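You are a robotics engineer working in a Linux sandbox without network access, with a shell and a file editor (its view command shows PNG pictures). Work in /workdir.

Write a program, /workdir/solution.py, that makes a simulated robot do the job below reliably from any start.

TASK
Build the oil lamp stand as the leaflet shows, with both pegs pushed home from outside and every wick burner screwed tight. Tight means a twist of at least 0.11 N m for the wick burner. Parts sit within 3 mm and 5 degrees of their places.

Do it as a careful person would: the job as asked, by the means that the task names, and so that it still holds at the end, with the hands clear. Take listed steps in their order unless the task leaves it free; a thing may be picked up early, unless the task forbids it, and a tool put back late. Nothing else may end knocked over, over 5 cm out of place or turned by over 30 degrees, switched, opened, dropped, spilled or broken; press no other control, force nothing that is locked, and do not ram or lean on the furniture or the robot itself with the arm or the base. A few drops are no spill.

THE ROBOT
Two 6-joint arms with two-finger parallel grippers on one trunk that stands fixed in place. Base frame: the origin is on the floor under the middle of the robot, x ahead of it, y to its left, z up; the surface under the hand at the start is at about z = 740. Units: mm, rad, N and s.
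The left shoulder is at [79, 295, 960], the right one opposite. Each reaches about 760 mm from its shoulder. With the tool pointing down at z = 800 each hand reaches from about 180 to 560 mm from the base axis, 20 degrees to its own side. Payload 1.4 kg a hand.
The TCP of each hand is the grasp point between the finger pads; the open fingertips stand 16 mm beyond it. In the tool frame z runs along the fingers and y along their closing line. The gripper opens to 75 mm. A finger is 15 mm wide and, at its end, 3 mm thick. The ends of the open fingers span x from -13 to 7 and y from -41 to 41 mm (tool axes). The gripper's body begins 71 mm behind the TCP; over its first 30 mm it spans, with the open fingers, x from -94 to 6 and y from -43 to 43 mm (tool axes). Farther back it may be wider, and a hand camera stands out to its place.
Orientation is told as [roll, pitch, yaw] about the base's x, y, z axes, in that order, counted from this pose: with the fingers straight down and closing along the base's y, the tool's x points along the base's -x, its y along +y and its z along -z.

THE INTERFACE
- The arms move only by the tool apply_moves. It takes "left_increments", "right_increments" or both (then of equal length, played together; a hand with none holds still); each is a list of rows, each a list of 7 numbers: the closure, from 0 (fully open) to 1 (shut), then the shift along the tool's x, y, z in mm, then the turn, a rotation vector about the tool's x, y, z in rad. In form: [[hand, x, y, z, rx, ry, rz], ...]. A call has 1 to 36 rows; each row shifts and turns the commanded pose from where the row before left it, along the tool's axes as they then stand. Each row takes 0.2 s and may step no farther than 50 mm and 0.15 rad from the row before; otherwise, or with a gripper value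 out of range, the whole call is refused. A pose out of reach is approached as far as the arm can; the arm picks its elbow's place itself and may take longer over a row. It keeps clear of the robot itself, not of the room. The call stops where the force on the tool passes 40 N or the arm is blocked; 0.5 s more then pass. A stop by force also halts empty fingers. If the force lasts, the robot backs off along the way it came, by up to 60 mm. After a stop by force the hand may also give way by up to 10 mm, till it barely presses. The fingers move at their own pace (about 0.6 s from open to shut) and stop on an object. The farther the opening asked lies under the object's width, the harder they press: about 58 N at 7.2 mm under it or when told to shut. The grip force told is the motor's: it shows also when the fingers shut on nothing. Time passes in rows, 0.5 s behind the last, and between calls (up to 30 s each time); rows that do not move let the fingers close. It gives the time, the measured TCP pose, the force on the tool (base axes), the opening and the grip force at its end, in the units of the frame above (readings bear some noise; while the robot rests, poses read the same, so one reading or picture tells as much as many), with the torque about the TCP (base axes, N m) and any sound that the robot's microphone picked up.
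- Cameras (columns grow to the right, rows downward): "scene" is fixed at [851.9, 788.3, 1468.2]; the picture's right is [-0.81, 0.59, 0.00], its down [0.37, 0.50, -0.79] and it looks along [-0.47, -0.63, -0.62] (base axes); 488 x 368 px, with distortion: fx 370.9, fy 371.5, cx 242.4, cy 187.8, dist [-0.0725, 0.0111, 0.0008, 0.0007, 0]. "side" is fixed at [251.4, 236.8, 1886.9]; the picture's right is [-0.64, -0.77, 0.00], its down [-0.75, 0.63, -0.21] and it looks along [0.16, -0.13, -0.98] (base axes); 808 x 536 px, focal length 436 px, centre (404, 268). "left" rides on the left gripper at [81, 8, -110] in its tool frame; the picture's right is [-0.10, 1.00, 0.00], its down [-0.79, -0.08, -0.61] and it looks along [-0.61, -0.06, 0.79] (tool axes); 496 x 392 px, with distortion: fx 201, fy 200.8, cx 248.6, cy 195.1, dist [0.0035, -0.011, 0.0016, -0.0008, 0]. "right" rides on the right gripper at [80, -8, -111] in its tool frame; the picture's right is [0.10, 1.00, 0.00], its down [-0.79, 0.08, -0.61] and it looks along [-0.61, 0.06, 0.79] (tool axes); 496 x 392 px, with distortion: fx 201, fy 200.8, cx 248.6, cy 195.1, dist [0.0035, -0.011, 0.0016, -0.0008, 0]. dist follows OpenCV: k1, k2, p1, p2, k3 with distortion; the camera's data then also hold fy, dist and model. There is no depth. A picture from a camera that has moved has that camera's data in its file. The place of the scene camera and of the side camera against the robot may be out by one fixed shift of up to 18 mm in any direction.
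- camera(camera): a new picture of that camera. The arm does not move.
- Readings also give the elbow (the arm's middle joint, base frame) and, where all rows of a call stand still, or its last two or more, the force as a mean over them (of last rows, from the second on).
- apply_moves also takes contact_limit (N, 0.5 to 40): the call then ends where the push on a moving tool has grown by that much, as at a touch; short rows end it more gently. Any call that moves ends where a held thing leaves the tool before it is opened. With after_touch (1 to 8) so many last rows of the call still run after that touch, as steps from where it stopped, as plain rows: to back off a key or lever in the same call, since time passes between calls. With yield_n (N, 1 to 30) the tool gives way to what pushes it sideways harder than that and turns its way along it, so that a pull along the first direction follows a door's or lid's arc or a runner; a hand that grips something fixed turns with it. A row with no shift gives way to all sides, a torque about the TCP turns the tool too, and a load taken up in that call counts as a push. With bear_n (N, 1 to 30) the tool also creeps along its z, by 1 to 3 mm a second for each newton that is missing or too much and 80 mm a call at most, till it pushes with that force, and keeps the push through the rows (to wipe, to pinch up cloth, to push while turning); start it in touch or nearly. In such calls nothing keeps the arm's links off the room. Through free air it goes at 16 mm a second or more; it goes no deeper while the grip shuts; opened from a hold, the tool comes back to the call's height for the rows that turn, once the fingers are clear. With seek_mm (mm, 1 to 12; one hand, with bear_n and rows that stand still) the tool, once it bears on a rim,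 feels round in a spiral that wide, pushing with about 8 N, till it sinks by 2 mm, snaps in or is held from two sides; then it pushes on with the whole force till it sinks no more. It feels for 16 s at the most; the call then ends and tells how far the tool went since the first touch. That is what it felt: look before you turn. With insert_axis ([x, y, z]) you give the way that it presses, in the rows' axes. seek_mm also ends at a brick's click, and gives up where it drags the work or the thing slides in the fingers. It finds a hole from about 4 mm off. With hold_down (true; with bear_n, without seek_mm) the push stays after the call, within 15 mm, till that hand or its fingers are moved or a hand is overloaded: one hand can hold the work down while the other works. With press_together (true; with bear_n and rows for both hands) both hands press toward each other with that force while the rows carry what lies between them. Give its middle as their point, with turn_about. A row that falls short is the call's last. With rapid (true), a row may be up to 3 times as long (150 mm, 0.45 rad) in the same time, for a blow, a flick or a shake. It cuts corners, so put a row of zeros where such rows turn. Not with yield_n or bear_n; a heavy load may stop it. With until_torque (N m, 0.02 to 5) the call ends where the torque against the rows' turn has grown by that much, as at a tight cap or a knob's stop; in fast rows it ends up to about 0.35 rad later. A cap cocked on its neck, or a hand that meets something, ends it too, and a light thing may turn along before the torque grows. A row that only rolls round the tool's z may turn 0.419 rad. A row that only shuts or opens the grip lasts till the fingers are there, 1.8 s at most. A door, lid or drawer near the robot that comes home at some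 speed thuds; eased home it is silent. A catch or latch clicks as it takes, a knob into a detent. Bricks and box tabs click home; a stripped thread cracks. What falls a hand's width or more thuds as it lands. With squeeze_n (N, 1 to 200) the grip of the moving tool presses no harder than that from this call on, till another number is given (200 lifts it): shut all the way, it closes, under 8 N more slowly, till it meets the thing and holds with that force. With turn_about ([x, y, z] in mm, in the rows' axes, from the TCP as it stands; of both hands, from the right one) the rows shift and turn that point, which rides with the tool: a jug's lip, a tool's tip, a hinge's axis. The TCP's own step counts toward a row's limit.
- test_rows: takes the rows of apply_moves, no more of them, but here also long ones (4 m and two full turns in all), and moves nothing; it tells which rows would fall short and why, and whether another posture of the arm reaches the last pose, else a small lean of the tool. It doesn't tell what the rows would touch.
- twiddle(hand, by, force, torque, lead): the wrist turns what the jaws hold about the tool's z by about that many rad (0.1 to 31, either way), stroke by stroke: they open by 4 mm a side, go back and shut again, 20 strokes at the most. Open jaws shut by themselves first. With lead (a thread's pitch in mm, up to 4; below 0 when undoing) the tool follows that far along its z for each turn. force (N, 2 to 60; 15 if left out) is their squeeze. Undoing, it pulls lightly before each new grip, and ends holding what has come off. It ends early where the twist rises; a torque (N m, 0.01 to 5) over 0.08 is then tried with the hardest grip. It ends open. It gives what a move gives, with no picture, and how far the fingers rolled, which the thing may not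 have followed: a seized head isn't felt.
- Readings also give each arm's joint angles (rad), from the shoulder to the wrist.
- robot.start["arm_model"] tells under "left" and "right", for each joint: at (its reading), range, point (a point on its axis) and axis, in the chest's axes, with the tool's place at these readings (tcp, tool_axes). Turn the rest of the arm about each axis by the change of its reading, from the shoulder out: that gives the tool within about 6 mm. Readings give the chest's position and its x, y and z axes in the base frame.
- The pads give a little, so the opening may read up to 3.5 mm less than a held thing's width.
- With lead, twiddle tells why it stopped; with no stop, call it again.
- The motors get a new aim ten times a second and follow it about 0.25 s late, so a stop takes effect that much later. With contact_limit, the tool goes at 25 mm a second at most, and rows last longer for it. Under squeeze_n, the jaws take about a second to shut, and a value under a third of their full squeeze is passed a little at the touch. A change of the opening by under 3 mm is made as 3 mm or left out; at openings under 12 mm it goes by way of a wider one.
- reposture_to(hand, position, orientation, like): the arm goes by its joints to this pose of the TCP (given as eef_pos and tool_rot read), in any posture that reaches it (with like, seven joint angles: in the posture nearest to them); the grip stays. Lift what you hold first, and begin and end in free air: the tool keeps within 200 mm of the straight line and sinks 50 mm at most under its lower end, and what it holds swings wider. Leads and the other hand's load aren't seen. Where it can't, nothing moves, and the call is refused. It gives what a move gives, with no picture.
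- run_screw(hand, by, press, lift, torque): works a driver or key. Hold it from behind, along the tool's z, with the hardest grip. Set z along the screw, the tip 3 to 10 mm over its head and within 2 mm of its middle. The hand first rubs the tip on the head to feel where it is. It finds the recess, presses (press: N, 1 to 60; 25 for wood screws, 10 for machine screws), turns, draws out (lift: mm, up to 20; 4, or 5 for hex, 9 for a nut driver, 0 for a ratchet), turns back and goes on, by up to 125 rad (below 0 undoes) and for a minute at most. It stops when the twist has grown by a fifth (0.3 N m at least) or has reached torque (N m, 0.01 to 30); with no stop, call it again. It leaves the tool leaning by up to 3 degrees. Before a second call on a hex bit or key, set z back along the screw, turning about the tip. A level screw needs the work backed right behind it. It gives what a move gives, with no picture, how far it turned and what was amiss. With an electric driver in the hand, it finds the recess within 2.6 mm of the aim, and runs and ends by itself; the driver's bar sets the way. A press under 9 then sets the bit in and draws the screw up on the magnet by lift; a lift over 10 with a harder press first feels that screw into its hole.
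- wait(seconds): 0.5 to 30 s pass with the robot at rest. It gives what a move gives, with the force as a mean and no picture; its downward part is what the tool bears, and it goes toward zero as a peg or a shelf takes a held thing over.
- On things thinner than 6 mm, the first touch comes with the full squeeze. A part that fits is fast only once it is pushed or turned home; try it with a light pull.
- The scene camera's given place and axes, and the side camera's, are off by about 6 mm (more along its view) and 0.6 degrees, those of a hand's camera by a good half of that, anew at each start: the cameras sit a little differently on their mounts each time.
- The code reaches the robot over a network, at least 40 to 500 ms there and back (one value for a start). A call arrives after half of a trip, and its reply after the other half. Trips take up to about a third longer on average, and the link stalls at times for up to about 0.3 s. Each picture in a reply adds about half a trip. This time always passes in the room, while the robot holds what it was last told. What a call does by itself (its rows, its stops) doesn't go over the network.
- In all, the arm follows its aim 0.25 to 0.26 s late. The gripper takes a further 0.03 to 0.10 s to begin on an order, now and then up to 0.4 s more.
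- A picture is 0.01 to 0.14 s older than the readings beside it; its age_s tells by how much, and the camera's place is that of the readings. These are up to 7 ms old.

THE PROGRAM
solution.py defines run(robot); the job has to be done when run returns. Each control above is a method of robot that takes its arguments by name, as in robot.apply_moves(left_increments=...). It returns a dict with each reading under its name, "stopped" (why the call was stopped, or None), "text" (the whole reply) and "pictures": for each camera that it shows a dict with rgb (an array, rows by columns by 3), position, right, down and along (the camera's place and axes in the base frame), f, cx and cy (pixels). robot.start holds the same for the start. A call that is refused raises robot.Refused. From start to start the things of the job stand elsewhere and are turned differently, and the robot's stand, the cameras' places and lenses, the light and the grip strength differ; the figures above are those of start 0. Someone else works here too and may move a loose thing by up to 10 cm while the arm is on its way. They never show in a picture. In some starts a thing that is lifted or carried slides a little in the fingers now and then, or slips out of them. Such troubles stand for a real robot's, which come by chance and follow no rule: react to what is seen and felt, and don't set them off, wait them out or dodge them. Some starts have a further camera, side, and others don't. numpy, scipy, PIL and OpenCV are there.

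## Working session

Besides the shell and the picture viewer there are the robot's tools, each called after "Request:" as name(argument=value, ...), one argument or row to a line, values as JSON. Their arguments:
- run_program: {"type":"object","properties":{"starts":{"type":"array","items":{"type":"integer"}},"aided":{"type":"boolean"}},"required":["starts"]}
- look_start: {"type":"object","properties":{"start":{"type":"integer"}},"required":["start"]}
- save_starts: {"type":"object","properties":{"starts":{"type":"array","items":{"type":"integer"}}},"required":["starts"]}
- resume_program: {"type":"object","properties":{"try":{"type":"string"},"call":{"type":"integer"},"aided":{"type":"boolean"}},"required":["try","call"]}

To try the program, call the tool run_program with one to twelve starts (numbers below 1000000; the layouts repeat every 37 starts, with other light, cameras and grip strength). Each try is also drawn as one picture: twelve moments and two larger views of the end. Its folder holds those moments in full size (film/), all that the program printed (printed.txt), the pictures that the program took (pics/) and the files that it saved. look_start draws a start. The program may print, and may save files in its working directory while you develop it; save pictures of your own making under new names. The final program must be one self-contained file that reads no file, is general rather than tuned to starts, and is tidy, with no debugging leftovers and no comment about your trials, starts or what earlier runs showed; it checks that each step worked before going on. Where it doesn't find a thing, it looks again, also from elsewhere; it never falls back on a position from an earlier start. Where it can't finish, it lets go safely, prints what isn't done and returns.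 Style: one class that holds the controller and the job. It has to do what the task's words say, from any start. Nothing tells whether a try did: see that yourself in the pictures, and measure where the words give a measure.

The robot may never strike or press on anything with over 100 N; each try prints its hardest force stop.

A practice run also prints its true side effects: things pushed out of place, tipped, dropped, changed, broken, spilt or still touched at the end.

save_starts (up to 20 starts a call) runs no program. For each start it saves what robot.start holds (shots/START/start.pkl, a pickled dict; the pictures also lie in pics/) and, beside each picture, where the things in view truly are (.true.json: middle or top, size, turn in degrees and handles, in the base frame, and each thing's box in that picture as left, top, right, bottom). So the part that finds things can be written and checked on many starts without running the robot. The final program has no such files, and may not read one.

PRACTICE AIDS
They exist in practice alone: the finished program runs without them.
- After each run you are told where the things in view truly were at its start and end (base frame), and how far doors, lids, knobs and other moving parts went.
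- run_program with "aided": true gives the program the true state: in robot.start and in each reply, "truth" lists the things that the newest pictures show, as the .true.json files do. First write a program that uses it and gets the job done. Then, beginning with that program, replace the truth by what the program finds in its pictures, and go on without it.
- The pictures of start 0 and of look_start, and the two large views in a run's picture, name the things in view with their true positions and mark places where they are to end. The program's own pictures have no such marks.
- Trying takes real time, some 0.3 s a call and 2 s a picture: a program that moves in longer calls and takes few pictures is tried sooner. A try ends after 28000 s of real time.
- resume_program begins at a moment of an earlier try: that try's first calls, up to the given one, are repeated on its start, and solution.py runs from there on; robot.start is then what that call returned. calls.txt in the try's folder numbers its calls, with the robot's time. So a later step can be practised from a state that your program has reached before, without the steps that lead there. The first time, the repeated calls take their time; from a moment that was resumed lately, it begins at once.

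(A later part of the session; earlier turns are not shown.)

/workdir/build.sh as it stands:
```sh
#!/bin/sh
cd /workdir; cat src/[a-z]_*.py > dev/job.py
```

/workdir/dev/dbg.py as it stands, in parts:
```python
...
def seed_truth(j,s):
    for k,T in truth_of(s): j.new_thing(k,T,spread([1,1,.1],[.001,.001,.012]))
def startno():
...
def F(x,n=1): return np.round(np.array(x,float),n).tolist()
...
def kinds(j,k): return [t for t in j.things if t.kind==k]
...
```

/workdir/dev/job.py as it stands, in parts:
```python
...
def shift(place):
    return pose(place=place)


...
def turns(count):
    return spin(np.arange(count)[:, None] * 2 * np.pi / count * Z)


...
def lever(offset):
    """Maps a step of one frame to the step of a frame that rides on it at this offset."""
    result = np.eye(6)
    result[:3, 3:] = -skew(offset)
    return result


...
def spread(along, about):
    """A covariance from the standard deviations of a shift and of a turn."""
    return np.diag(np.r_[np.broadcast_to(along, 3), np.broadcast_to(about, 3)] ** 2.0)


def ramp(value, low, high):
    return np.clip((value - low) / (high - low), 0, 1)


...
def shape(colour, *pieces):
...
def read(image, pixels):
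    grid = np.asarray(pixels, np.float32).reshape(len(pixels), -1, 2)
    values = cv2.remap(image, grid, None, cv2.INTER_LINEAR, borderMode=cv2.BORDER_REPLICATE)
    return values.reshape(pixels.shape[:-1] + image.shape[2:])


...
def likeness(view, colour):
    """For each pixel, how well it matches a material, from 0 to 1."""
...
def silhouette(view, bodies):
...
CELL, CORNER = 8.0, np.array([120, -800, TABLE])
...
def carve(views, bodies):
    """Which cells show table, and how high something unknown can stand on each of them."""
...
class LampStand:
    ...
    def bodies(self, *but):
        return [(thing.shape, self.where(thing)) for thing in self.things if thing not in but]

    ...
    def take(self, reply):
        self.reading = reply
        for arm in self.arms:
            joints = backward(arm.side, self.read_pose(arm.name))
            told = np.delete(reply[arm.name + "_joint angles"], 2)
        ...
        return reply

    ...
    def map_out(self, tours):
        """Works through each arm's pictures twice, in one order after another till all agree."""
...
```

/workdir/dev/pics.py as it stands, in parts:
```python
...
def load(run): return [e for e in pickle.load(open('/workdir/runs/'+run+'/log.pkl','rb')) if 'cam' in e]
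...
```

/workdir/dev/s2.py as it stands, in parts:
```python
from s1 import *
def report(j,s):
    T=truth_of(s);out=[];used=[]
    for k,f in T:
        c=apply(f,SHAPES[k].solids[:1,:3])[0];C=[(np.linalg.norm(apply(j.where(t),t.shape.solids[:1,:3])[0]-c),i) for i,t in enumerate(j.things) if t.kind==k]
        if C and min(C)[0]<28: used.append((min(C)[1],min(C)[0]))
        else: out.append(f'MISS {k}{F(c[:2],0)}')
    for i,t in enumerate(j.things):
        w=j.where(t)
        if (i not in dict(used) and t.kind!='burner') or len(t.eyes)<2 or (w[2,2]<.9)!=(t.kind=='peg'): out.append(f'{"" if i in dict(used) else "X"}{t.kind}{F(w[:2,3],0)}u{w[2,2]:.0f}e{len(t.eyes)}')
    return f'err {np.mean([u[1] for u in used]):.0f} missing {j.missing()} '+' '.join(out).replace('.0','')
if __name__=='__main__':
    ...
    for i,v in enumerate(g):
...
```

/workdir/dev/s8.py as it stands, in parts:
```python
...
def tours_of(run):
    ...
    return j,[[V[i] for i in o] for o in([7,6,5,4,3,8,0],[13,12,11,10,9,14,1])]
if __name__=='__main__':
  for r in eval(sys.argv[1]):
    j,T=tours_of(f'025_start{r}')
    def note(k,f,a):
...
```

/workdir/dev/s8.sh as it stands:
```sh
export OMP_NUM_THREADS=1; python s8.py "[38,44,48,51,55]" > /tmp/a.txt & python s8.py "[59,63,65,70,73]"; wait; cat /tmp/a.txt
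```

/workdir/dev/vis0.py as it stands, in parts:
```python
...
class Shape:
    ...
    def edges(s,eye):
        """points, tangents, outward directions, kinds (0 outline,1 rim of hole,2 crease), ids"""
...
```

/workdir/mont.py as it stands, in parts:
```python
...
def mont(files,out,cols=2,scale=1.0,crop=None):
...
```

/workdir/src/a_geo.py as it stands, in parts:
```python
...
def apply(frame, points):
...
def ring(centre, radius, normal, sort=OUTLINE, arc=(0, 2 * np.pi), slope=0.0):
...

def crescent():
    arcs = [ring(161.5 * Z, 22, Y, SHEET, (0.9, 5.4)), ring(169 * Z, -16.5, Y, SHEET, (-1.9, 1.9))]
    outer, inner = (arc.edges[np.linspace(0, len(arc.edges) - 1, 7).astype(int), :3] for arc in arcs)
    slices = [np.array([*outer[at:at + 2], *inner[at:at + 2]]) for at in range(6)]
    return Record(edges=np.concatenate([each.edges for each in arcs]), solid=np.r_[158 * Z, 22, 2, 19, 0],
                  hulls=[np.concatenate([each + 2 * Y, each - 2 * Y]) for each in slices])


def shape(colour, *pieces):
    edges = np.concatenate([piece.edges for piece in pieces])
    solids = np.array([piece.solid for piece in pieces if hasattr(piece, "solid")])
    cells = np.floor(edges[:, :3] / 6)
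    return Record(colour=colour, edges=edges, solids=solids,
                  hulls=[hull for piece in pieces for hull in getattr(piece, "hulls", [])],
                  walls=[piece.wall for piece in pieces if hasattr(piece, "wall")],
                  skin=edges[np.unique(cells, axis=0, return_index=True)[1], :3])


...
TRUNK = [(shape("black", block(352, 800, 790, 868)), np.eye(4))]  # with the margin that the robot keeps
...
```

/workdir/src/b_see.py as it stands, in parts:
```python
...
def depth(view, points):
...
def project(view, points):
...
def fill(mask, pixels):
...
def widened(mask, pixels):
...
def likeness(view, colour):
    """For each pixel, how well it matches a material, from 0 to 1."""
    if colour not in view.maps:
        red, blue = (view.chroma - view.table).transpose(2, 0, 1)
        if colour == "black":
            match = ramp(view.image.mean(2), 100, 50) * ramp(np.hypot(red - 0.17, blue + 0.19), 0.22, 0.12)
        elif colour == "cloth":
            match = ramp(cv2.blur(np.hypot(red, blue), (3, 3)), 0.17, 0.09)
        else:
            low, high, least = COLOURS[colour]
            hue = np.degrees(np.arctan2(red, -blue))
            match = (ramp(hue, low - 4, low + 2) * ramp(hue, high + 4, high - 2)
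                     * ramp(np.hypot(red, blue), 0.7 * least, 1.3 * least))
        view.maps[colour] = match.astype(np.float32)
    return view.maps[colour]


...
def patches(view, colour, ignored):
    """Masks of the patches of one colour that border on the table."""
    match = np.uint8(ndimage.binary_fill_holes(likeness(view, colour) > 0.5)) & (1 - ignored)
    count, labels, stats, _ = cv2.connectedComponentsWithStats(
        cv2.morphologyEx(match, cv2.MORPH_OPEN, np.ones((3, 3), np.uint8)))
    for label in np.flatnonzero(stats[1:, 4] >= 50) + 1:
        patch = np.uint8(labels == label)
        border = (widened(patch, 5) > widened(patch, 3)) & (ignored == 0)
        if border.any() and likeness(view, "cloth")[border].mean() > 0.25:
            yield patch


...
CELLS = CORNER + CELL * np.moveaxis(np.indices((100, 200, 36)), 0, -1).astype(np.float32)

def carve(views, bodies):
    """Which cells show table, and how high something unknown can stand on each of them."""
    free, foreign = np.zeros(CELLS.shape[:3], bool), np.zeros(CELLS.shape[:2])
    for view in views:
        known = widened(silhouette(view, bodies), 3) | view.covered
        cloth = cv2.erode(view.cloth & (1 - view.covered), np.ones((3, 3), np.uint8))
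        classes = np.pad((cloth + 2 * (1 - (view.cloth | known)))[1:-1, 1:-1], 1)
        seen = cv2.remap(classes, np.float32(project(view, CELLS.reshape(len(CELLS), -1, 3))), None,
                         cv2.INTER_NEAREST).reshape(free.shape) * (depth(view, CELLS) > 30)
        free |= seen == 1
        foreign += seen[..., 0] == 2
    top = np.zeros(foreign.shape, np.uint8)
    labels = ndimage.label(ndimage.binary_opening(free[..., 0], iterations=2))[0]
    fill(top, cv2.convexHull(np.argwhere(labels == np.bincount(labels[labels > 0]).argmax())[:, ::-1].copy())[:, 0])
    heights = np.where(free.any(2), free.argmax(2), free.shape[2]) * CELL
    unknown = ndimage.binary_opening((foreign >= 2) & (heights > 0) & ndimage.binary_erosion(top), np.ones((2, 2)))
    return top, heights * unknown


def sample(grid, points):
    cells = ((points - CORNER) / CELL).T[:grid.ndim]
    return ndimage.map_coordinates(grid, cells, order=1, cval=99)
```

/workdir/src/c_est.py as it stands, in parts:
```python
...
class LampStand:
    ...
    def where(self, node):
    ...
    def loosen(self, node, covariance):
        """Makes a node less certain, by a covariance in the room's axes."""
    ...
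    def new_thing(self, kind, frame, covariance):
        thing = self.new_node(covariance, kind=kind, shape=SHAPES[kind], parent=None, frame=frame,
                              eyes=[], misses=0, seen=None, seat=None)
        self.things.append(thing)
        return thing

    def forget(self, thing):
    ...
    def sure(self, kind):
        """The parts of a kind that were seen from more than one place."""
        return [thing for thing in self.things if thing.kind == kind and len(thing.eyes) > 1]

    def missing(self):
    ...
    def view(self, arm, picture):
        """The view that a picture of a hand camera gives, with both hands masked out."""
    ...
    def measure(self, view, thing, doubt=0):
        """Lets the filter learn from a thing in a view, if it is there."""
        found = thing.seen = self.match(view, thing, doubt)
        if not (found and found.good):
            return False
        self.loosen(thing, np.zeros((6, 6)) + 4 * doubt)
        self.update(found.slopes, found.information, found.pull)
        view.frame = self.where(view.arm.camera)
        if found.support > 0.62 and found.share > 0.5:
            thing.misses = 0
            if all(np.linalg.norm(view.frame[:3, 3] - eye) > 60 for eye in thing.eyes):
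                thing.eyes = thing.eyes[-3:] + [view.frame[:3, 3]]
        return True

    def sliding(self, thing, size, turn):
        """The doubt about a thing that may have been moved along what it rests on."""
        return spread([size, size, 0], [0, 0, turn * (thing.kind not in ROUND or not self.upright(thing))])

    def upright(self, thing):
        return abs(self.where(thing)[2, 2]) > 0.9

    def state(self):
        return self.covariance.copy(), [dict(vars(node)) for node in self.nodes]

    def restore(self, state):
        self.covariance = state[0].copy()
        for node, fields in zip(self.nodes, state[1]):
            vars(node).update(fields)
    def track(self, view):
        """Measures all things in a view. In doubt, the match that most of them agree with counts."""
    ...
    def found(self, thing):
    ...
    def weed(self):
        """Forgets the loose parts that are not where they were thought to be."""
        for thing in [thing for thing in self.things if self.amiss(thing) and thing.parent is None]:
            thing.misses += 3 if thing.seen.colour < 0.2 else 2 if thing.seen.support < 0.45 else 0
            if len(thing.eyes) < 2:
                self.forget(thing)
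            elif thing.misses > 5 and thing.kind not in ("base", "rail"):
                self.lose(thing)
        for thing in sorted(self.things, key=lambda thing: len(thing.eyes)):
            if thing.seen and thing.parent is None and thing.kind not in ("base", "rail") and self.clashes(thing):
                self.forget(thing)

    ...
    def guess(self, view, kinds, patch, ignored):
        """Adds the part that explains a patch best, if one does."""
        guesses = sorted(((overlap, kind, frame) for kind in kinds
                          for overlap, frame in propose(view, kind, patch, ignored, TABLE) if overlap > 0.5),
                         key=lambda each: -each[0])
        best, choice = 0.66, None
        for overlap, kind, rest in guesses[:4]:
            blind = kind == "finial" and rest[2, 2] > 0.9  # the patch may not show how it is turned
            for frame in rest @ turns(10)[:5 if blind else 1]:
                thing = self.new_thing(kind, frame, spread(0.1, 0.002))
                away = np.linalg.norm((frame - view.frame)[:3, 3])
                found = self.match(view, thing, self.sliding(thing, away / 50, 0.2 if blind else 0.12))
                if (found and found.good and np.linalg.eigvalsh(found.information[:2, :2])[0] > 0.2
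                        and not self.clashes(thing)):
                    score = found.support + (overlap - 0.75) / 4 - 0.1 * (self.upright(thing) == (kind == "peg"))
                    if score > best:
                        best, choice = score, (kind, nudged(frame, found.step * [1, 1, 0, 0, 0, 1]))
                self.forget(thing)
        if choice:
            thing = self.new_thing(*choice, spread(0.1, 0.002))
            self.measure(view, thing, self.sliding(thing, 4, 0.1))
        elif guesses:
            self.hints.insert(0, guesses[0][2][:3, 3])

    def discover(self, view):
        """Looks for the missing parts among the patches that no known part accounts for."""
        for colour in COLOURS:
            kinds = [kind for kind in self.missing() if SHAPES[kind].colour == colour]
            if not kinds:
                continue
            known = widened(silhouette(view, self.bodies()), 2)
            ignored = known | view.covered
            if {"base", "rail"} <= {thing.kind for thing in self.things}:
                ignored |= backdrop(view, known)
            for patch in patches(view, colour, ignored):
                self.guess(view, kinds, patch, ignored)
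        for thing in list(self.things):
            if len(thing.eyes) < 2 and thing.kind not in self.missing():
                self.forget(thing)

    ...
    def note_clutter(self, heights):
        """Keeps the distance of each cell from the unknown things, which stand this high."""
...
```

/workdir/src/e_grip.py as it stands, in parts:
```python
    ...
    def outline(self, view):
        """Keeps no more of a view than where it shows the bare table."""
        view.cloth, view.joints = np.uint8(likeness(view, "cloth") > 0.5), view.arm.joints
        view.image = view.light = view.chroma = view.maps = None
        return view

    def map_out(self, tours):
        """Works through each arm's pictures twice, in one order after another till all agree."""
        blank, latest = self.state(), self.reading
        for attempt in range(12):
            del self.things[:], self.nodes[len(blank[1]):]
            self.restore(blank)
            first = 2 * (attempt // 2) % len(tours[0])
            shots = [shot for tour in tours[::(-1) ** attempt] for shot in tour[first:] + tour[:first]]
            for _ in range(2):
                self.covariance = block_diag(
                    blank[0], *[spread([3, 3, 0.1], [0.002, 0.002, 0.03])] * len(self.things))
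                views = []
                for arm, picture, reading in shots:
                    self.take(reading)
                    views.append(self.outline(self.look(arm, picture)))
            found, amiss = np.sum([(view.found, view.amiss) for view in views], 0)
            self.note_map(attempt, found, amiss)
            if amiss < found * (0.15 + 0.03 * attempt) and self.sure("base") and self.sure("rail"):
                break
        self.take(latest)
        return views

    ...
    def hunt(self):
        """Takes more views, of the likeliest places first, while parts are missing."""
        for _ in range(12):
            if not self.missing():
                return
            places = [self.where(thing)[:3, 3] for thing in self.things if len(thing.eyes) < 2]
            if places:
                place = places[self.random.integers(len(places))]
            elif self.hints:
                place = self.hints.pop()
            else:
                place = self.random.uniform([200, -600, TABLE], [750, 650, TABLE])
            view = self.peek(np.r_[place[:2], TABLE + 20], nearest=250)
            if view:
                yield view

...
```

```bash
cd /workdir; python - <<'E'
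p='src/c_est.py';s=open(p).read()
s=s.replace("[:2, :2])[0] > 0.2","[:2, :2])[0] > 0.05")
s=s.replace('''                thing.eyes = thing.eyes[-3:] + [view.frame[:3, 3]]
        return True
''','''                thing.eyes = thing.eyes[-3:] + [view.frame[:3, 3]]
        if thing.kind == "finial" and thing.parent is None and self.upright(thing):
            self.orient(view, thing)
        return True

    def orient(self, view, finial):
        """Turns the finial as its outline in all views so far suggests; edges alone may mislead."""
        frames = shift(finial.frame[:3, 3]) @ turns(36)[:18]
        match = (likeness(view, finial.shape.colour) - 0.5) * (1 - view.covered)
        finial.votes = finial.votes + np.array(
            [match[silhouette(view, [(finial.shape, frame)]) > 0].sum() for frame in frames])
        best = frames[finial.votes.argmax()]
        if abs(best[:3, 0] @ finial.frame[:3, 1]) > 0.25:
            finial.frame = best
            self.loosen(finial, spread(0, [0, 0, 0.15]))
''')
s=s.replace("eyes=[], misses=0, seen=None, seat=None)","eyes=[], misses=0, votes=0, seen=None, seat=None)")
open(p,'w').write(s)
E
./build.sh; cd dev; python - <<'E'
s=open('s2.py').read()
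s=s.replace("    return f'err","""    for t in kinds(j,'finial'):
        f=[f for k,f in T if k=='finial'][0];out.append('fy%.0f sd%.0f'%(np.degrees(np.arcsin(t.frame[:3,0]@f[:3,1])),57*j.covariance[t.at,t.at][5,5]**.5))
    return f'err""")
open('s2.py','w').write(s)
E
time K=1 sh s8.sh
```

```text
59 0 121 0 0.00 err 1 missing [] MISS finial[193, -456] Xfinial[228, -371]u0e2 fy0 sd0
59 1 122 0 0.00 err 2 missing [] MISS finial[193, -456] Xfinial[230, -370]u0e2 fy0 sd0
63 0 134 3 0.02 err 3 missing [] fy-4 sd1
63 1 134 2 0.01 err 3 missing [] fy-4 sd1
65 0 106 0 0.00 err 3 missing [] fy4 sd1
65 1 107 1 0.01 err 6 missing [] fy-5 sd1
70 0 120 2 0.02 err 6 missing [] fy3 sd1
70 1 124 3 0.02 err 4 missing [] MISS chimney[376, 353] Xchimney[582, -310]u0e4 fy4 sd1
73 0 140 0 0.00 err 7 missing [] fy-5 sd1
73 1 140 0 0.00 err 3 missing [] fy-4 sd1
38 0 119 2 0.02 err 2 missing ['chimney'] chimney[210, -4]u1e1 chimney[198, 407]u1e1 fy3 sd1
38 1 120 3 0.03 err 1 missing ['chimney'] chimney[196, 409]u1e1 Xchimney[596, -159]u0e1 Xchimney[595, 726]u0e0 fy3 sd1
44 0 124 1 0.01 err 4 missing [] fy4 sd1
44 1 124 2 0.02 err 2 missing [] fy-3 sd1
48 0 110 0 0.00 err 3 missing ['peg'] peg[193, 194]u-0e1 fy-5 sd1
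48 1 110 0 0.00 err 6 missing ['peg'] peg[187, 196]u-0e1 fy5 sd1
51 0 102 0 0.00 err 1 missing [] fy4 sd1
51 1 102 0 0.00 err 8 missing [] fy2 sd1
55 0 123 2 0.02 err 2 missing [] fy-4 sd1
55 1 122 3 0.02 err 1 missing ['post'] MISS post[708, -105] Xchimney[710, -107]u1e4 fy-2 sd1
real	1m35.629s
user	3m6.484s
sys	0m0.326s
```

```bash
cd /workdir/dev; grep -o '"name": "[^"]*finial[^}]*' /workdir/shots/0/pics/000_scene.true.json | cut -c1-300; cat > s12.py <<'E'
from s8 import *
for r in eval(sys.argv[1]):
    j,T=tours_of(f'025_start{r}');seed_truth(j,r);S={}
    for a,p,o in T[0]+T[1]:
        j.take(o);v=j.view(a,p);j.track(v)
        for t in j.things:
            if j.found(t) and t.seen.share>.9 and t.kind in('chimney','post','peg'):
                m=cv2.erode(silhouette(v,[(t.shape,j.where(t))]),np.ones((3,3),np.uint8))>0;c=np.median((v.chroma-v.table)[m],0)
                S.setdefault(t.kind,[]).append((np.degrees(np.arctan2(c[0],-c[1])),100*np.hypot(*c)))
    print(r,' '.join(f'{k} hue{F(np.percentile(np.array(x)[:,0],[0,50,100]),0)} sat{F(np.percentile(np.array(x)[:,1],[0,10,50,90,100]),0)}' for k,x in sorted(S.items())).replace('.0',''))
E
python s12.py "[38,44,48,51,55]" > /tmp/a.txt & python s12.py "[59,63,65,70,73]"; wait; cat /tmp/a.txt
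```

```text
"name": "crescent finial", "centre": [628.0, -145.0, 828.0], "size": [44.0, 14.0, 177.0], "yaw": 138.0, "tilt": 0, "foot_top_z": [740.0, 917.0], "box": [107, 146, 128, 195]
59 chimney hue[32, 34, 46] sat[10, 31, 44, 50, 56] peg hue[33, 34, 38] sat[59, 61, 68, 72, 74] post hue[48, 50, 52] sat[69, 70, 74, 75, 78]
63 chimney hue[31, 35, 45] sat[23, 26, 40, 49, 50] peg hue[34, 36, 36] sat[61, 61, 63, 68, 69] post hue[47, 50, 53] sat[57, 65, 72, 78, 79]
65 chimney hue[28, 36, 49] sat[9, 10, 36, 51, 55] peg hue[31, 33, 36] sat[63, 67, 73, 74, 75] post hue[47, 51, 53] sat[63, 64, 67, 76, 79]
70 chimney hue[30, 35, 39] sat[22, 28, 45, 57, 59] peg hue[33, 34, 36] sat[59, 60, 66, 70, 70] post hue[46, 49, 53] sat[60, 60, 70, 80, 80]
73 chimney hue[30, 33, 38] sat[33, 38, 44, 57, 61] peg hue[33, 35, 36] sat[62, 63, 66, 68, 70] post hue[48, 50, 52] sat[65, 67, 71, 74, 75]
38 chimney hue[31, 34, 39] sat[13, 18, 39, 59, 59] peg hue[32, 33, 36] sat[65, 65, 72, 75, 76] post hue[46, 49, 52] sat[57, 67, 73, 81, 83]
44 chimney hue[32, 35, 48] sat[8, 30, 46, 60, 67] peg hue[33, 35, 36] sat[60, 61, 63, 69, 71] post hue[46, 48, 52] sat[71, 73, 77, 81, 81]
48 chimney hue[32, 36, 43] sat[7, 15, 43, 49, 54] peg hue[32, 33, 35] sat[66, 68, 72, 73, 73] post hue[48, 49, 52] sat[64, 64, 72, 74, 75]
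51 chimney hue[32, 35, 40] sat[22, 25, 38, 52, 60] peg hue[32, 33, 35] sat[65, 67, 74, 77, 77] post hue[46, 50, 54] sat[60, 65, 71, 81, 82]
55 chimney hue[30, 34, 44] sat[10, 20, 40, 49, 54] peg hue[34, 35, 36] sat[61, 63, 66, 67, 68] post hue[47, 51, 54] sat[62, 64, 72, 77, 78]
```

```bash
cd /workdir; python - <<'E'
p='src/a_geo.py';s=open(p).read()
old=s[s.index("def crescent():"):s.index("def shape(")]
new='''def crescent(half=float(__import__("os").environ.get("H",2))):
    arcs = [ring(height * Z + half * face, radius, face, arc=arc) for face in (Y, -Y)
            for height, radius, arc in ((161.5, 22, (0.9, 5.4)), (169, -16.5, (-1.9, 1.9)))]
    corners = np.array([arc.edges[np.linspace(0, len(arc.edges) - 1, 7).astype(int), :3] for arc in arcs[:2]])
    slices = [corners[:, at:at + 2].reshape(4, 3) for at in range(6)]
    return Record(edges=np.concatenate([each.edges for each in arcs]), solid=np.r_[158 * Z, 22, half, 19, 0],
                  hulls=[np.concatenate([each, each * [1, -1, 1]]) for each in slices])


'''
open(p,'w').write(s.replace(old,new))
p='src/b_see.py';s=open(p).read()
s=s.replace('''        if border.any() and likeness(view, "cloth")[border].mean() > 0.25:
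            yield patch''','''        opaque = np.median(np.hypot(*(view.chroma[patch > 0] - view.table).T)) > 0.55
        if border.any() and likeness(view, "cloth")[border].mean() > 0.25 and not (colour == "glass" and opaque):
            yield patch''')
open(p,'w').write(s)
E
./build.sh; cd dev; cat > s13.py <<'E'
from s8 import *
out=[]
for r in [38,44,48,51,55,63,65,70,73]:
    j,T=tours_of(f'025_start{r}');seed_truth(j,r);t=kinds(j,'finial')[0];f=t.frame;j.loosen(t,spread(0,[0,0,.15]));S=[]
    for a,p,o in T[0]+T[1]:
        j.take(o);v=j.view(a,p);j.track(v)
        if j.found(t): S.append(t.seen.support)
    out.append('%.1f/%.2f'%(np.degrees(np.arcsin(t.frame[:3,0]@f[:3,1])),np.mean(S)))
print(os.environ['H'],out)
E
(H=1.5 python s13.py; H=3 python s13.py) > /tmp/a.txt & H=2 python s13.py; H=4 python s13.py; wait; cat /tmp/a.txt
```

```text
2 ['3.9/0.80', '0.7/0.90', '-0.1/0.94', '0.6/0.92', '-0.1/0.86', '0.4/0.86', '0.5/0.91', '-0.2/0.89', '-0.4/0.95']
4 ['-8.2/0.76', '6.7/0.80', '-7.2/0.87', '-6.3/0.86', '6.2/0.78', '5.6/0.82', '-6.4/0.85', '-6.1/0.90', '-6.7/0.96']
1.5 ['3.9/0.80', '0.5/0.90', '0.2/0.94', '-0.8/0.93', '-0.4/0.85', '-1.5/0.84', '0.7/0.91', '0.8/0.90', '-0.3/0.95']
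3 ['3.9/0.86', '4.6/0.83', '-4.0/0.91', '-0.3/0.87', '3.2/0.80', '-2.0/0.83', '0.2/0.88', '-1.9/0.89', '2.5/0.89']
```

```bash
cd /workdir; sed -i 's/def crescent(half=.*/def crescent(half=2.0):/' src/a_geo.py; ./build.sh; cd dev; cat > s14.py <<'E'
from s8 import *
def plan_view(j,scale=4):
    h=j.heights;im=np.zeros(h.shape+(3,),np.uint8);im[j.table_top>0]=(110,70,40);im[h>0]=cv2.applyColorMap(np.uint8(h/290*255),cv2.COLORMAP_JET)[h>0]*.8+50
    im=cv2.resize(im,None,fx=scale,fy=scale,interpolation=cv2.INTER_NEAREST)
    for t in j.things:
        for hull in t.shape.hulls: cv2.polylines(im,[cv2.convexHull(np.int32(((apply(j.where(t),hull)-CORNER)/CELL+.5)[:,1::-1]*scale))],True,(255,255,255),1)
    return im[::-1,::-1].copy()
if __name__=='__main__':
  for r in eval(sys.argv[1]):
    j,T=tours_of(f'025_start{r}');views=j.map_out(T);t0=time.time()
    for view in views: view.frame = j.frames(view.arm, view.joints)[1] @ view.arm.camera.frame
    top, heights = carve(views, j.bodies() + TRUNK)
    j.table_top = ndimage.distance_transform_edt(np.pad(top, 1))[1:-1, 1:-1] * CELL;j.note_clutter(heights)
    print(r,report(j,r),f'{time.time()-t0:.1f}s');im=plan_view(j,3);cv2.putText(im,str(r),(4,16),0,.6,(0,255,255));cv2.imwrite(f'/workdir/v/p{r}.png',im)
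    j.robot=None;pickle.dump((j.table_top,j.heights,[(t.kind,j.where(t)) for t in j.things]),open(f'/workdir/v/map{r}.pkl','wb'))
E
python s14.py "[38,44,48,51,55]" > /tmp/a.txt & python s14.py "[59,63,65,70,73]"; wait; cat /tmp/a.txt; python -c "
from dbg import *
mont([cv2.imread(f'/workdir/v/p{r}.png') for r in [38,44,48,51,55,59,63,65,70,73]],'/workdir/v/a.png',3,1)"
```

```text
59 err 1 missing [] MISS finial[193, -456] Xfinial[228, -370]u0e2 fy0 sd0 0.9s
63 err 2 missing [] fy1 sd1 0.9s
65 err 3 missing [] fy0 sd0 1.0s
70 err 8 missing [] fy-1 sd1 1.0s
73 err 9 missing [] fy-1 sd1 1.0s
38 err 2 missing ['chimney'] chimney[198, 407]u1e1 fy-0 sd1 1.0s
44 err 4 missing [] fy-0 sd1 1.1s
48 err 4 missing ['peg'] peg[193, 195]u-0e1 fy-1 sd1 1.2s
51 err 1 missing [] fy1 sd0 1.2s
55 err 2 missing [] fy0 sd1 1.0s
```

View /workdir/v/a.png

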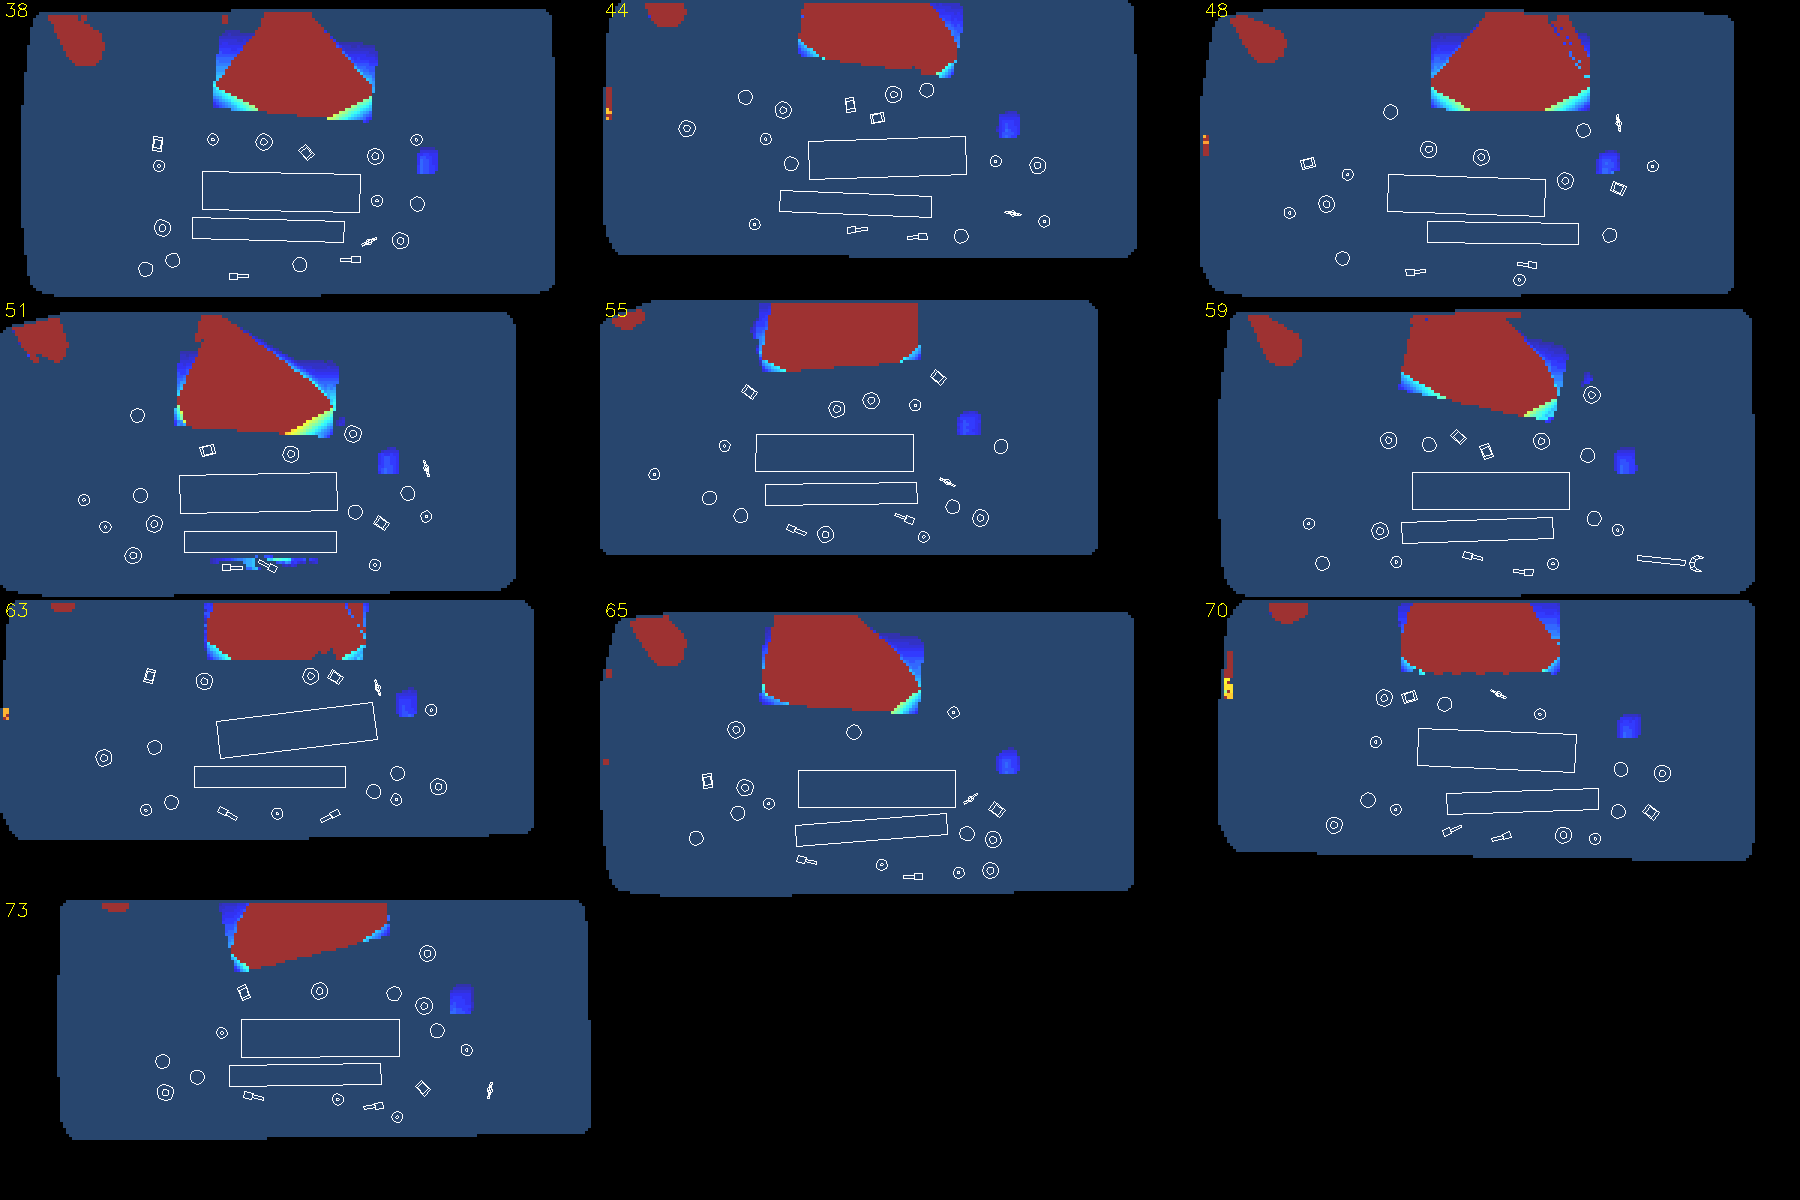

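```bash
cd /workdir; python - <<'E'
p='src/e_grip.py';s=open(p).read()
s=s.replace('''            del self.things[:], self.nodes[len(blank[1]):]
            self.restore(blank)
''','''            del self.things[:], self.nodes[len(blank[1]):]
''')
s=s.replace('''                self.covariance = block_diag(
                    blank[0], *[spread([3, 3, 0.1], [0.002, 0.002, 0.03])] * len(self.things))
''','''                self.restore(blank)
                together = np.reshape([lever(thing.frame[:3, 3] - 400 * X) for thing in self.things], (-1, 6))
                apart = np.kron(np.eye(len(self.things)), spread([3, 3, 0.1], [0.002, 0.002, 0.03]))
                self.covariance = block_diag(
                    self.covariance, apart + together @ spread([6, 6, 0], [0, 0, 0.02]) @ together.T)
''')
open(p,'w').write(s)
E
./build.sh; cd dev; cat > x.py <<'E'
from s8 import *
j,T=tours_of('025_start51');ims=[]
for a,p,o in [T[0][0],T[0][6],T[1][0],T[1][6]]:
    j.take(o);v=j.view(a,p);im=v.image[:,:,::-1].astype(np.uint8);m=im.copy();m[likeness(v,'cloth')>.5]=(255,0,0);ims+=[im[::-1,::-1],m[::-1,::-1]]
mont(ims,'/workdir/v/a.png',4,1)
E
python x.py; K=1 sh s8.sh
```

```text
59 0 121 0 0.00 err 2 missing [] MISS finial[193, -456] Xfinial[229, -371]u0e2 fy0 sd0
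59 1 121 1 0.01 err 2 missing [] MISS finial[193, -456] Xfinial[229, -371]u0e2 fy0 sd0
63 0 134 3 0.02 err 2 missing [] fy1 sd1
63 1 135 2 0.01 err 1 missing [] fy1 sd1
65 0 105 0 0.00 err 2 missing [] fy0 sd0
65 1 104 0 0.00 err 2 missing [] fy1 sd0
70 0 119 2 0.02 err 1 missing [] fy-0 sd1
70 1 121 4 0.03 err 1 missing [] MISS chimney[376, 353] Xchimney[733, -10]u-0e2 fy0 sd1
73 0 139 0 0.00 err 2 missing [] fy0 sd1
73 1 141 0 0.00 err 2 missing [] fy0 sd1
38 0 118 1 0.01 err 2 missing ['chimney'] chimney[198, 408]u1e1 Xchimney[659, 722]u-0e0 fy-0 sd1
38 1 118 3 0.03 err 2 missing ['chimney'] chimney[198, 408]u1e1 Xchimney[659, 723]u-0e0 fy-1 sd1
44 0 124 1 0.01 err 2 missing [] fy-1 sd1
44 1 120 4 0.03 err 2 missing [] fy-1 sd1
48 0 110 1 0.01 err 2 missing ['peg'] peg[193, 195]u-0e1 fy-0 sd1
48 1 109 0 0.00 err 2 missing ['peg'] peg[193, 195]u0e1 fy-0 sd1
51 0 100 0 0.00 err 2 missing ['green'] green[235, 441]u1e1 fy1 sd0
51 1 101 0 0.00 err 1 missing [] fy-1 sd0
55 0 123 2 0.02 err 2 missing [] fy0 sd1
55 1 124 1 0.01 err 2 missing [] fy-1 sd1
```

View /workdir/v/a.png

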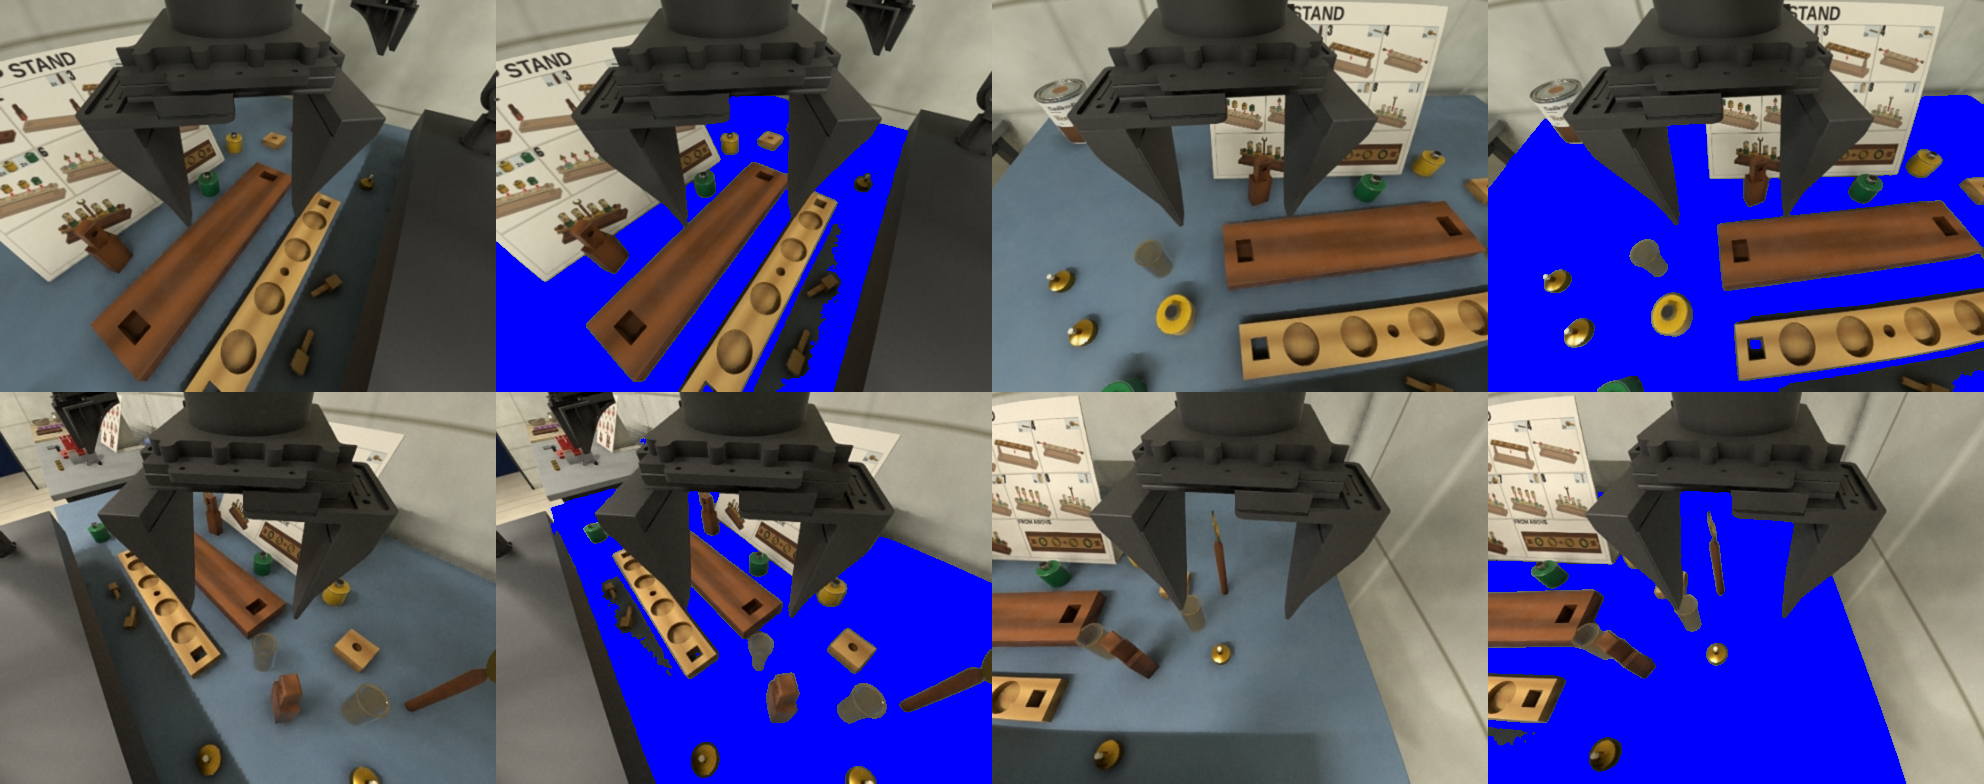

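```bash
cd /workdir; python - <<'E'
p='src/b_see.py';s=open(p).read()
s=s.replace('''            match = ramp(cv2.blur(np.hypot(red, blue), (3, 3)), 0.17, 0.09)''','''            shade = 0.08 * ramp(view.image.mean(2), 70, 45)
            match = ramp(cv2.blur(np.hypot(red, blue) - shade, (3, 3)), 0.17, 0.09)''')
open(p,'w').write(s)
p='src/c_est.py';s=open(p).read()
s=s.replace("eyes=[], misses=0,","eyes=[], trusted=False, misses=0,")
s=s.replace('''        """The parts of a kind that were seen from more than one place."""
        return [thing for thing in self.things if thing.kind == kind and len(thing.eyes) > 1]''','''        """The parts of a kind that were seen from enough places."""
        return [thing for thing in self.things if thing.kind == kind and thing.trusted]''')
s=s.replace('''                thing.eyes = thing.eyes[-3:] + [view.frame[:3, 3]]
''','''                thing.eyes = thing.eyes[-4:] + [view.frame[:3, 3]]
                thing.trusted |= len(thing.eyes) >= (5 if self.toppled(thing) else 2)
''')
s=s.replace('''        return abs(self.where(thing)[2, 2]) > 0.9
''','''        return abs(self.where(thing)[2, 2]) > 0.9

    def toppled(self, thing):
        """Whether a part rests in a way that is unusual for it."""
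        return thing.kind != "finial" and self.upright(thing) == (thing.kind == "peg")
''')
s=s.replace('''            if len(thing.eyes) < 2:
                self.forget(thing)''','''            if not thing.trusted:
                self.forget(thing)''')
s=s.replace('''0.1 * (self.upright(thing) == (kind == "peg"))''','0.1 * self.toppled(thing)')
s=s.replace('''            if len(thing.eyes) < 2 and thing.kind not in self.missing():''','''            if not thing.trusted and thing.kind not in self.missing():''')
open(p,'w').write(s)
p='src/e_grip.py';s=open(p).read()
s=s.replace("for thing in self.things if len(thing.eyes) < 2]","for thing in self.things if not thing.trusted]")
open(p,'w').write(s)
p='dev/dbg.py';s=open(p).read()
s=s.replace("j.new_thing(k,T,spread([1,1,.1],[.001,.001,.012]))","j.new_thing(k,T,spread([1,1,.1],[.001,.001,.012])).trusted=True")
open(p,'w').write(s)
E
grep -n "eyes" src/*.py; ./build.sh; cd dev; sed -i 's/len(t.eyes)<2/not t.trusted/' s2.py; python s14.py "[38,44,48,51,55]" > /tmp/a.txt & python s14.py "[59,63,65,70,73]"; wait; cat /tmp/a.txt; python -c "
from dbg import *
for r in [38,44,48,51,55,59,63,65,70,73]:
  t,h,_=pickle.load(open(f'/workdir/v/map{r}.pkl','rb'));L,n=ndimage.label(h>0);print(r,[(F(CELLS[:,:,0][L==i][:,:2].mean(0),0),int((L==i).sum()),h[L==i].max()) for i in range(1,n+1)])
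" | sed 's/np.float64//g; s/\.0//g'
```

```text
src/c_est.py:137:                              eyes=[], trusted=False, misses=0, votes=0, seen=None, seat=None)
src/c_est.py:232:            if all(np.linalg.norm(view.frame[:3, 3] - eye) > 60 for eye in thing.eyes):
src/c_est.py:233:                thing.eyes = thing.eyes[-4:] + [view.frame[:3, 3]]
src/c_est.py:234:                thing.trusted |= len(thing.eyes) >= (5 if self.toppled(thing) else 2)
src/c_est.py:309:        for thing in sorted(self.things, key=lambda thing: len(thing.eyes)):
59 err 2 missing [] MISS finial[193, -456] Xfinial[229, -371]u0e2 fy0 sd0 0.9s
63 err 2 missing [] fy1 sd1 0.9s
65 err 2 missing [] fy0 sd0 1.0s
70 err 1 missing [] fy-0 sd1 1.0s
73 err 2 missing [] fy0 sd1 0.9s
38 err 2 missing ['chimney'] chimney[210, -3]u1e1 chimney[198, 408]u1e1 fy-1 sd1 1.0s
44 err 2 missing [] fy-1 sd1 1.0s
48 err 1 missing ['peg'] peg[193, 195]u-0e1 fy-0 sd1 0.9s
51 err 2 missing ['green'] green[235, 441]u1e1 fy-1 sd0 0.9s
55 err 2 missing [] fy0 sd1 0.9s
38 [([256, 736], 9, (288)), ([486, -340], 61, (56)), ([727, 12], 1526, (288)), ([678, 735], 44, (288)), ([809, 589], 203, (288)), ([869, 193], 11, (288)), ([868, 572], 4, (288))]
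44 [([587, -289], 54, (56)), ([640, 778], 34, (288)), ([823, 45], 1126, (288)), ([744, 780], 10, (288)), ([877, 626], 95, (288))]
48 [([486, -290], 51, (72)), ([520, 780], 14, (288)), ([744, -29], 1526, (288)), ([808, 648], 160, (288))]
51 [([488, -241], 53, (56)), ([689, 125], 1576, (288)), ([592, -112], 9, (32)), ([810, 682], 187, (288))]
55 [([224, -6], 88, (288)), ([224, 270], 90, (288)), ([228, -172], 4, (288)), ([586, -188], 58, (48)), ([822, 170], 1159, (288)), ([863, 719], 46, (288))]
59 [([265, 739], 11, (288)), ([486, -338], 61, (56)), ([746, 42], 1470, (288)), ([668, 739], 22, (288)), ([705, -234], 10, (32)), ([732, 729], 13, (288)), ([810, 592], 199, (288))]
63 [([656, 780], 34, (288)), ([638, -289], 59, (48)), ([756, 780], 4, (288)), ([834, 34], 983, (288)), ([897, 623], 18, (288))]
65 [([308, 780], 8, (288)), ([482, -290], 52, (56)), ([476, 780], 4, (288)), ([742, 160], 1522, (288)), ([732, 772], 8, (288)), ([810, 639], 211, (288))]
70 [([586, -339], 55, (56)), ([704, 745], 87, (288)), ([815, 65], 1239, (288)), ([879, 576], 87, (288))]
73 [([524, 628], 4, (288)), ([643, -445], 74, (56)), ([648, 628], 6, (288)), ([836, -11], 955, (288)), ([900, 472], 14, (288))]
```

```bash
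cd /workdir; python - <<'E'
p='src/b_see.py';s=open(p).read()
old=s[s.index("def carve("):s.index("def sample(")]
new='''def carve(views, bodies):
    """Which cells show table, and how high something unknown can stand on each of them."""
    free = np.zeros(CELLS.shape[:3], bool)
    lit, foreign, top = np.zeros((3, *CELLS.shape[:2]), np.uint8)
    for view in views:
        known = widened(silhouette(view, bodies), 3) | view.covered
        cloth = cv2.erode(view.cloth & (1 - view.covered), np.ones((3, 3), np.uint8))
        classes = cloth * (1 + view.bright) + 3 * (1 - (view.cloth | known))
        pixels = np.float32(project(view, CELLS.reshape(len(CELLS), -1, 3)))
        seen = cv2.remap(classes, pixels, None, cv2.INTER_NEAREST).reshape(free.shape)
        seen *= depth(view, CELLS) > 30
        free |= (seen == 1) | (seen == 2)
        lit += seen[..., 0] == 2
        foreign += seen[..., 0] == 3
    labels = ndimage.label(ndimage.binary_opening(lit, iterations=2))[0]
    widest = np.argwhere(labels == np.bincount(labels[labels > 0]).argmax())
    fill(top, cv2.convexHull(widest[:, ::-1].copy())[:, 0])
    heights = np.where(free.any(2), free.argmax(2), free.shape[2]) * CELL
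    unknown = (foreign >= 2) & (heights > 0) & ndimage.binary_erosion(top, iterations=3)
    return top, heights * ndimage.binary_opening(unknown, np.ones((3, 3)))


'''
open(p,'w').write(s.replace(old,new))
p='src/e_grip.py';s=open(p).read()
s=s.replace('''        view.image = view.light =''','''        view.bright = np.uint8(view.image.mean(2) > 70)
        view.image = view.light =''')
open(p,'w').write(s)
E
./build.sh; cd dev; python s14.py "[38,44,48,51,55]" > /tmp/a.txt & python s14.py "[59,63,65,70,73]" >/dev/null; wait; python -c "
from dbg import *
for r in [38,44,48,51,55,59,63,65,70,73]:
  t,h,_=pickle.load(open(f'/workdir/v/map{r}.pkl','rb'));L,n=ndimage.label(h>0);print(r,CELLS[:,100,0,0][t[:,100]>0][0],[(F(CELLS[:,:,0][L==i][:,:2].mean(0),0),int((L==i).sum()),h[L==i].max()) for i in range(1,n+1)])
" | sed 's/np.float64//g; s/\.0//g'
```

```text
38 136 [([486, -340], 61, (56)), ([723, 11], 1482, (288)), ([803, 584], 181, (288))]
44 240 [([587, -289], 54, (56)), ([815, 45], 1018, (288)), ([869, 626], 67, (288))]
48 136 [([485, -289], 49, (72)), ([740, -28], 1476, (288)), ([803, 644], 140, (288))]
51 144 [([489, -241], 51, (56)), ([687, 124], 1547, (288)), ([592, -112], 9, (32)), ([800, 677], 147, (288))]
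55 240 [([586, -188], 58, (48)), ([814, 170], 1050, (288)), ([856, 712], 23, (288))]Traceback (most recent call last):
  File "<string>", line 4, in <module>
    t,h,_=pickle.load(open(f'/workdir/v/map{r}.pkl','rb'));L,n=ndimage.label(h>0);print(r,CELLS[:,100,0,0][t[:,100]>0][0],[(F(CELLS[:,:,0][L==i][:,:2].mean(0),0),int((L==i).sum()),h[L==i].max()) for i in range(1,n+1)])
                                                                                          ~~~~~~~~~~~~~~~~~~~~~~~~~~~~^^^
IndexError: index 0 is out of bounds for axis 0 with size 0
```

```bash
cd /workdir/dev; python - <<'E'
from s8 import *
for r in [38,44,48,51,55,59,63,65,70,73]:
    j,T=tours_of(f'025_start{r}');o=[]
    for a,p,q in T[0][:2]+T[1][:2]:
        j.take(q);v=j.view(a,p);m=likeness(v,'cloth')>.5;o.append(F(np.percentile(v.image.mean(2)[m],[5,50,90]),0))
    print(r,o)
E
```

```text
38 [[32.0, 81.0, 94.0], [40.0, 81.0, 91.0], [38.0, 79.0, 102.0], [40.0, 85.0, 126.0]]
44 [[62.0, 106.0, 125.0], [69.0, 99.0, 112.0], [44.0, 84.0, 103.0], [40.0, 76.0, 118.0]]
48 [[42.0, 104.0, 119.0], [42.0, 95.0, 107.0], [37.0, 75.0, 102.0], [42.0, 82.0, 111.0]]
51 [[33.0, 82.0, 102.0], [42.0, 92.0, 105.0], [43.0, 90.0, 118.0], [52.0, 101.0, 125.0]]
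55 [[45.0, 109.0, 126.0], [77.0, 106.0, 127.0], [51.0, 90.0, 108.0], [37.0, 81.0, 116.0]]
59 [[32.0, 78.0, 95.0], [37.0, 86.0, 96.0], [31.0, 80.0, 99.0], [38.0, 83.0, 103.0]]
63 [[70.0, 101.0, 111.0], [68.0, 99.0, 112.0], [53.0, 92.0, 121.0], [62.0, 98.0, 136.0]]
65 [[35.0, 88.0, 103.0], [42.0, 90.0, 102.0], [29.0, 77.0, 91.0], [36.0, 79.0, 96.0]]
70 [[73.0, 112.0, 123.0], [82.0, 114.0, 128.0], [50.0, 89.0, 109.0], [67.0, 92.0, 130.0]]
73 [[57.0, 100.0, 110.0], [84.0, 114.0, 125.0], [44.0, 84.0, 107.0], [48.0, 89.0, 117.0]]
```

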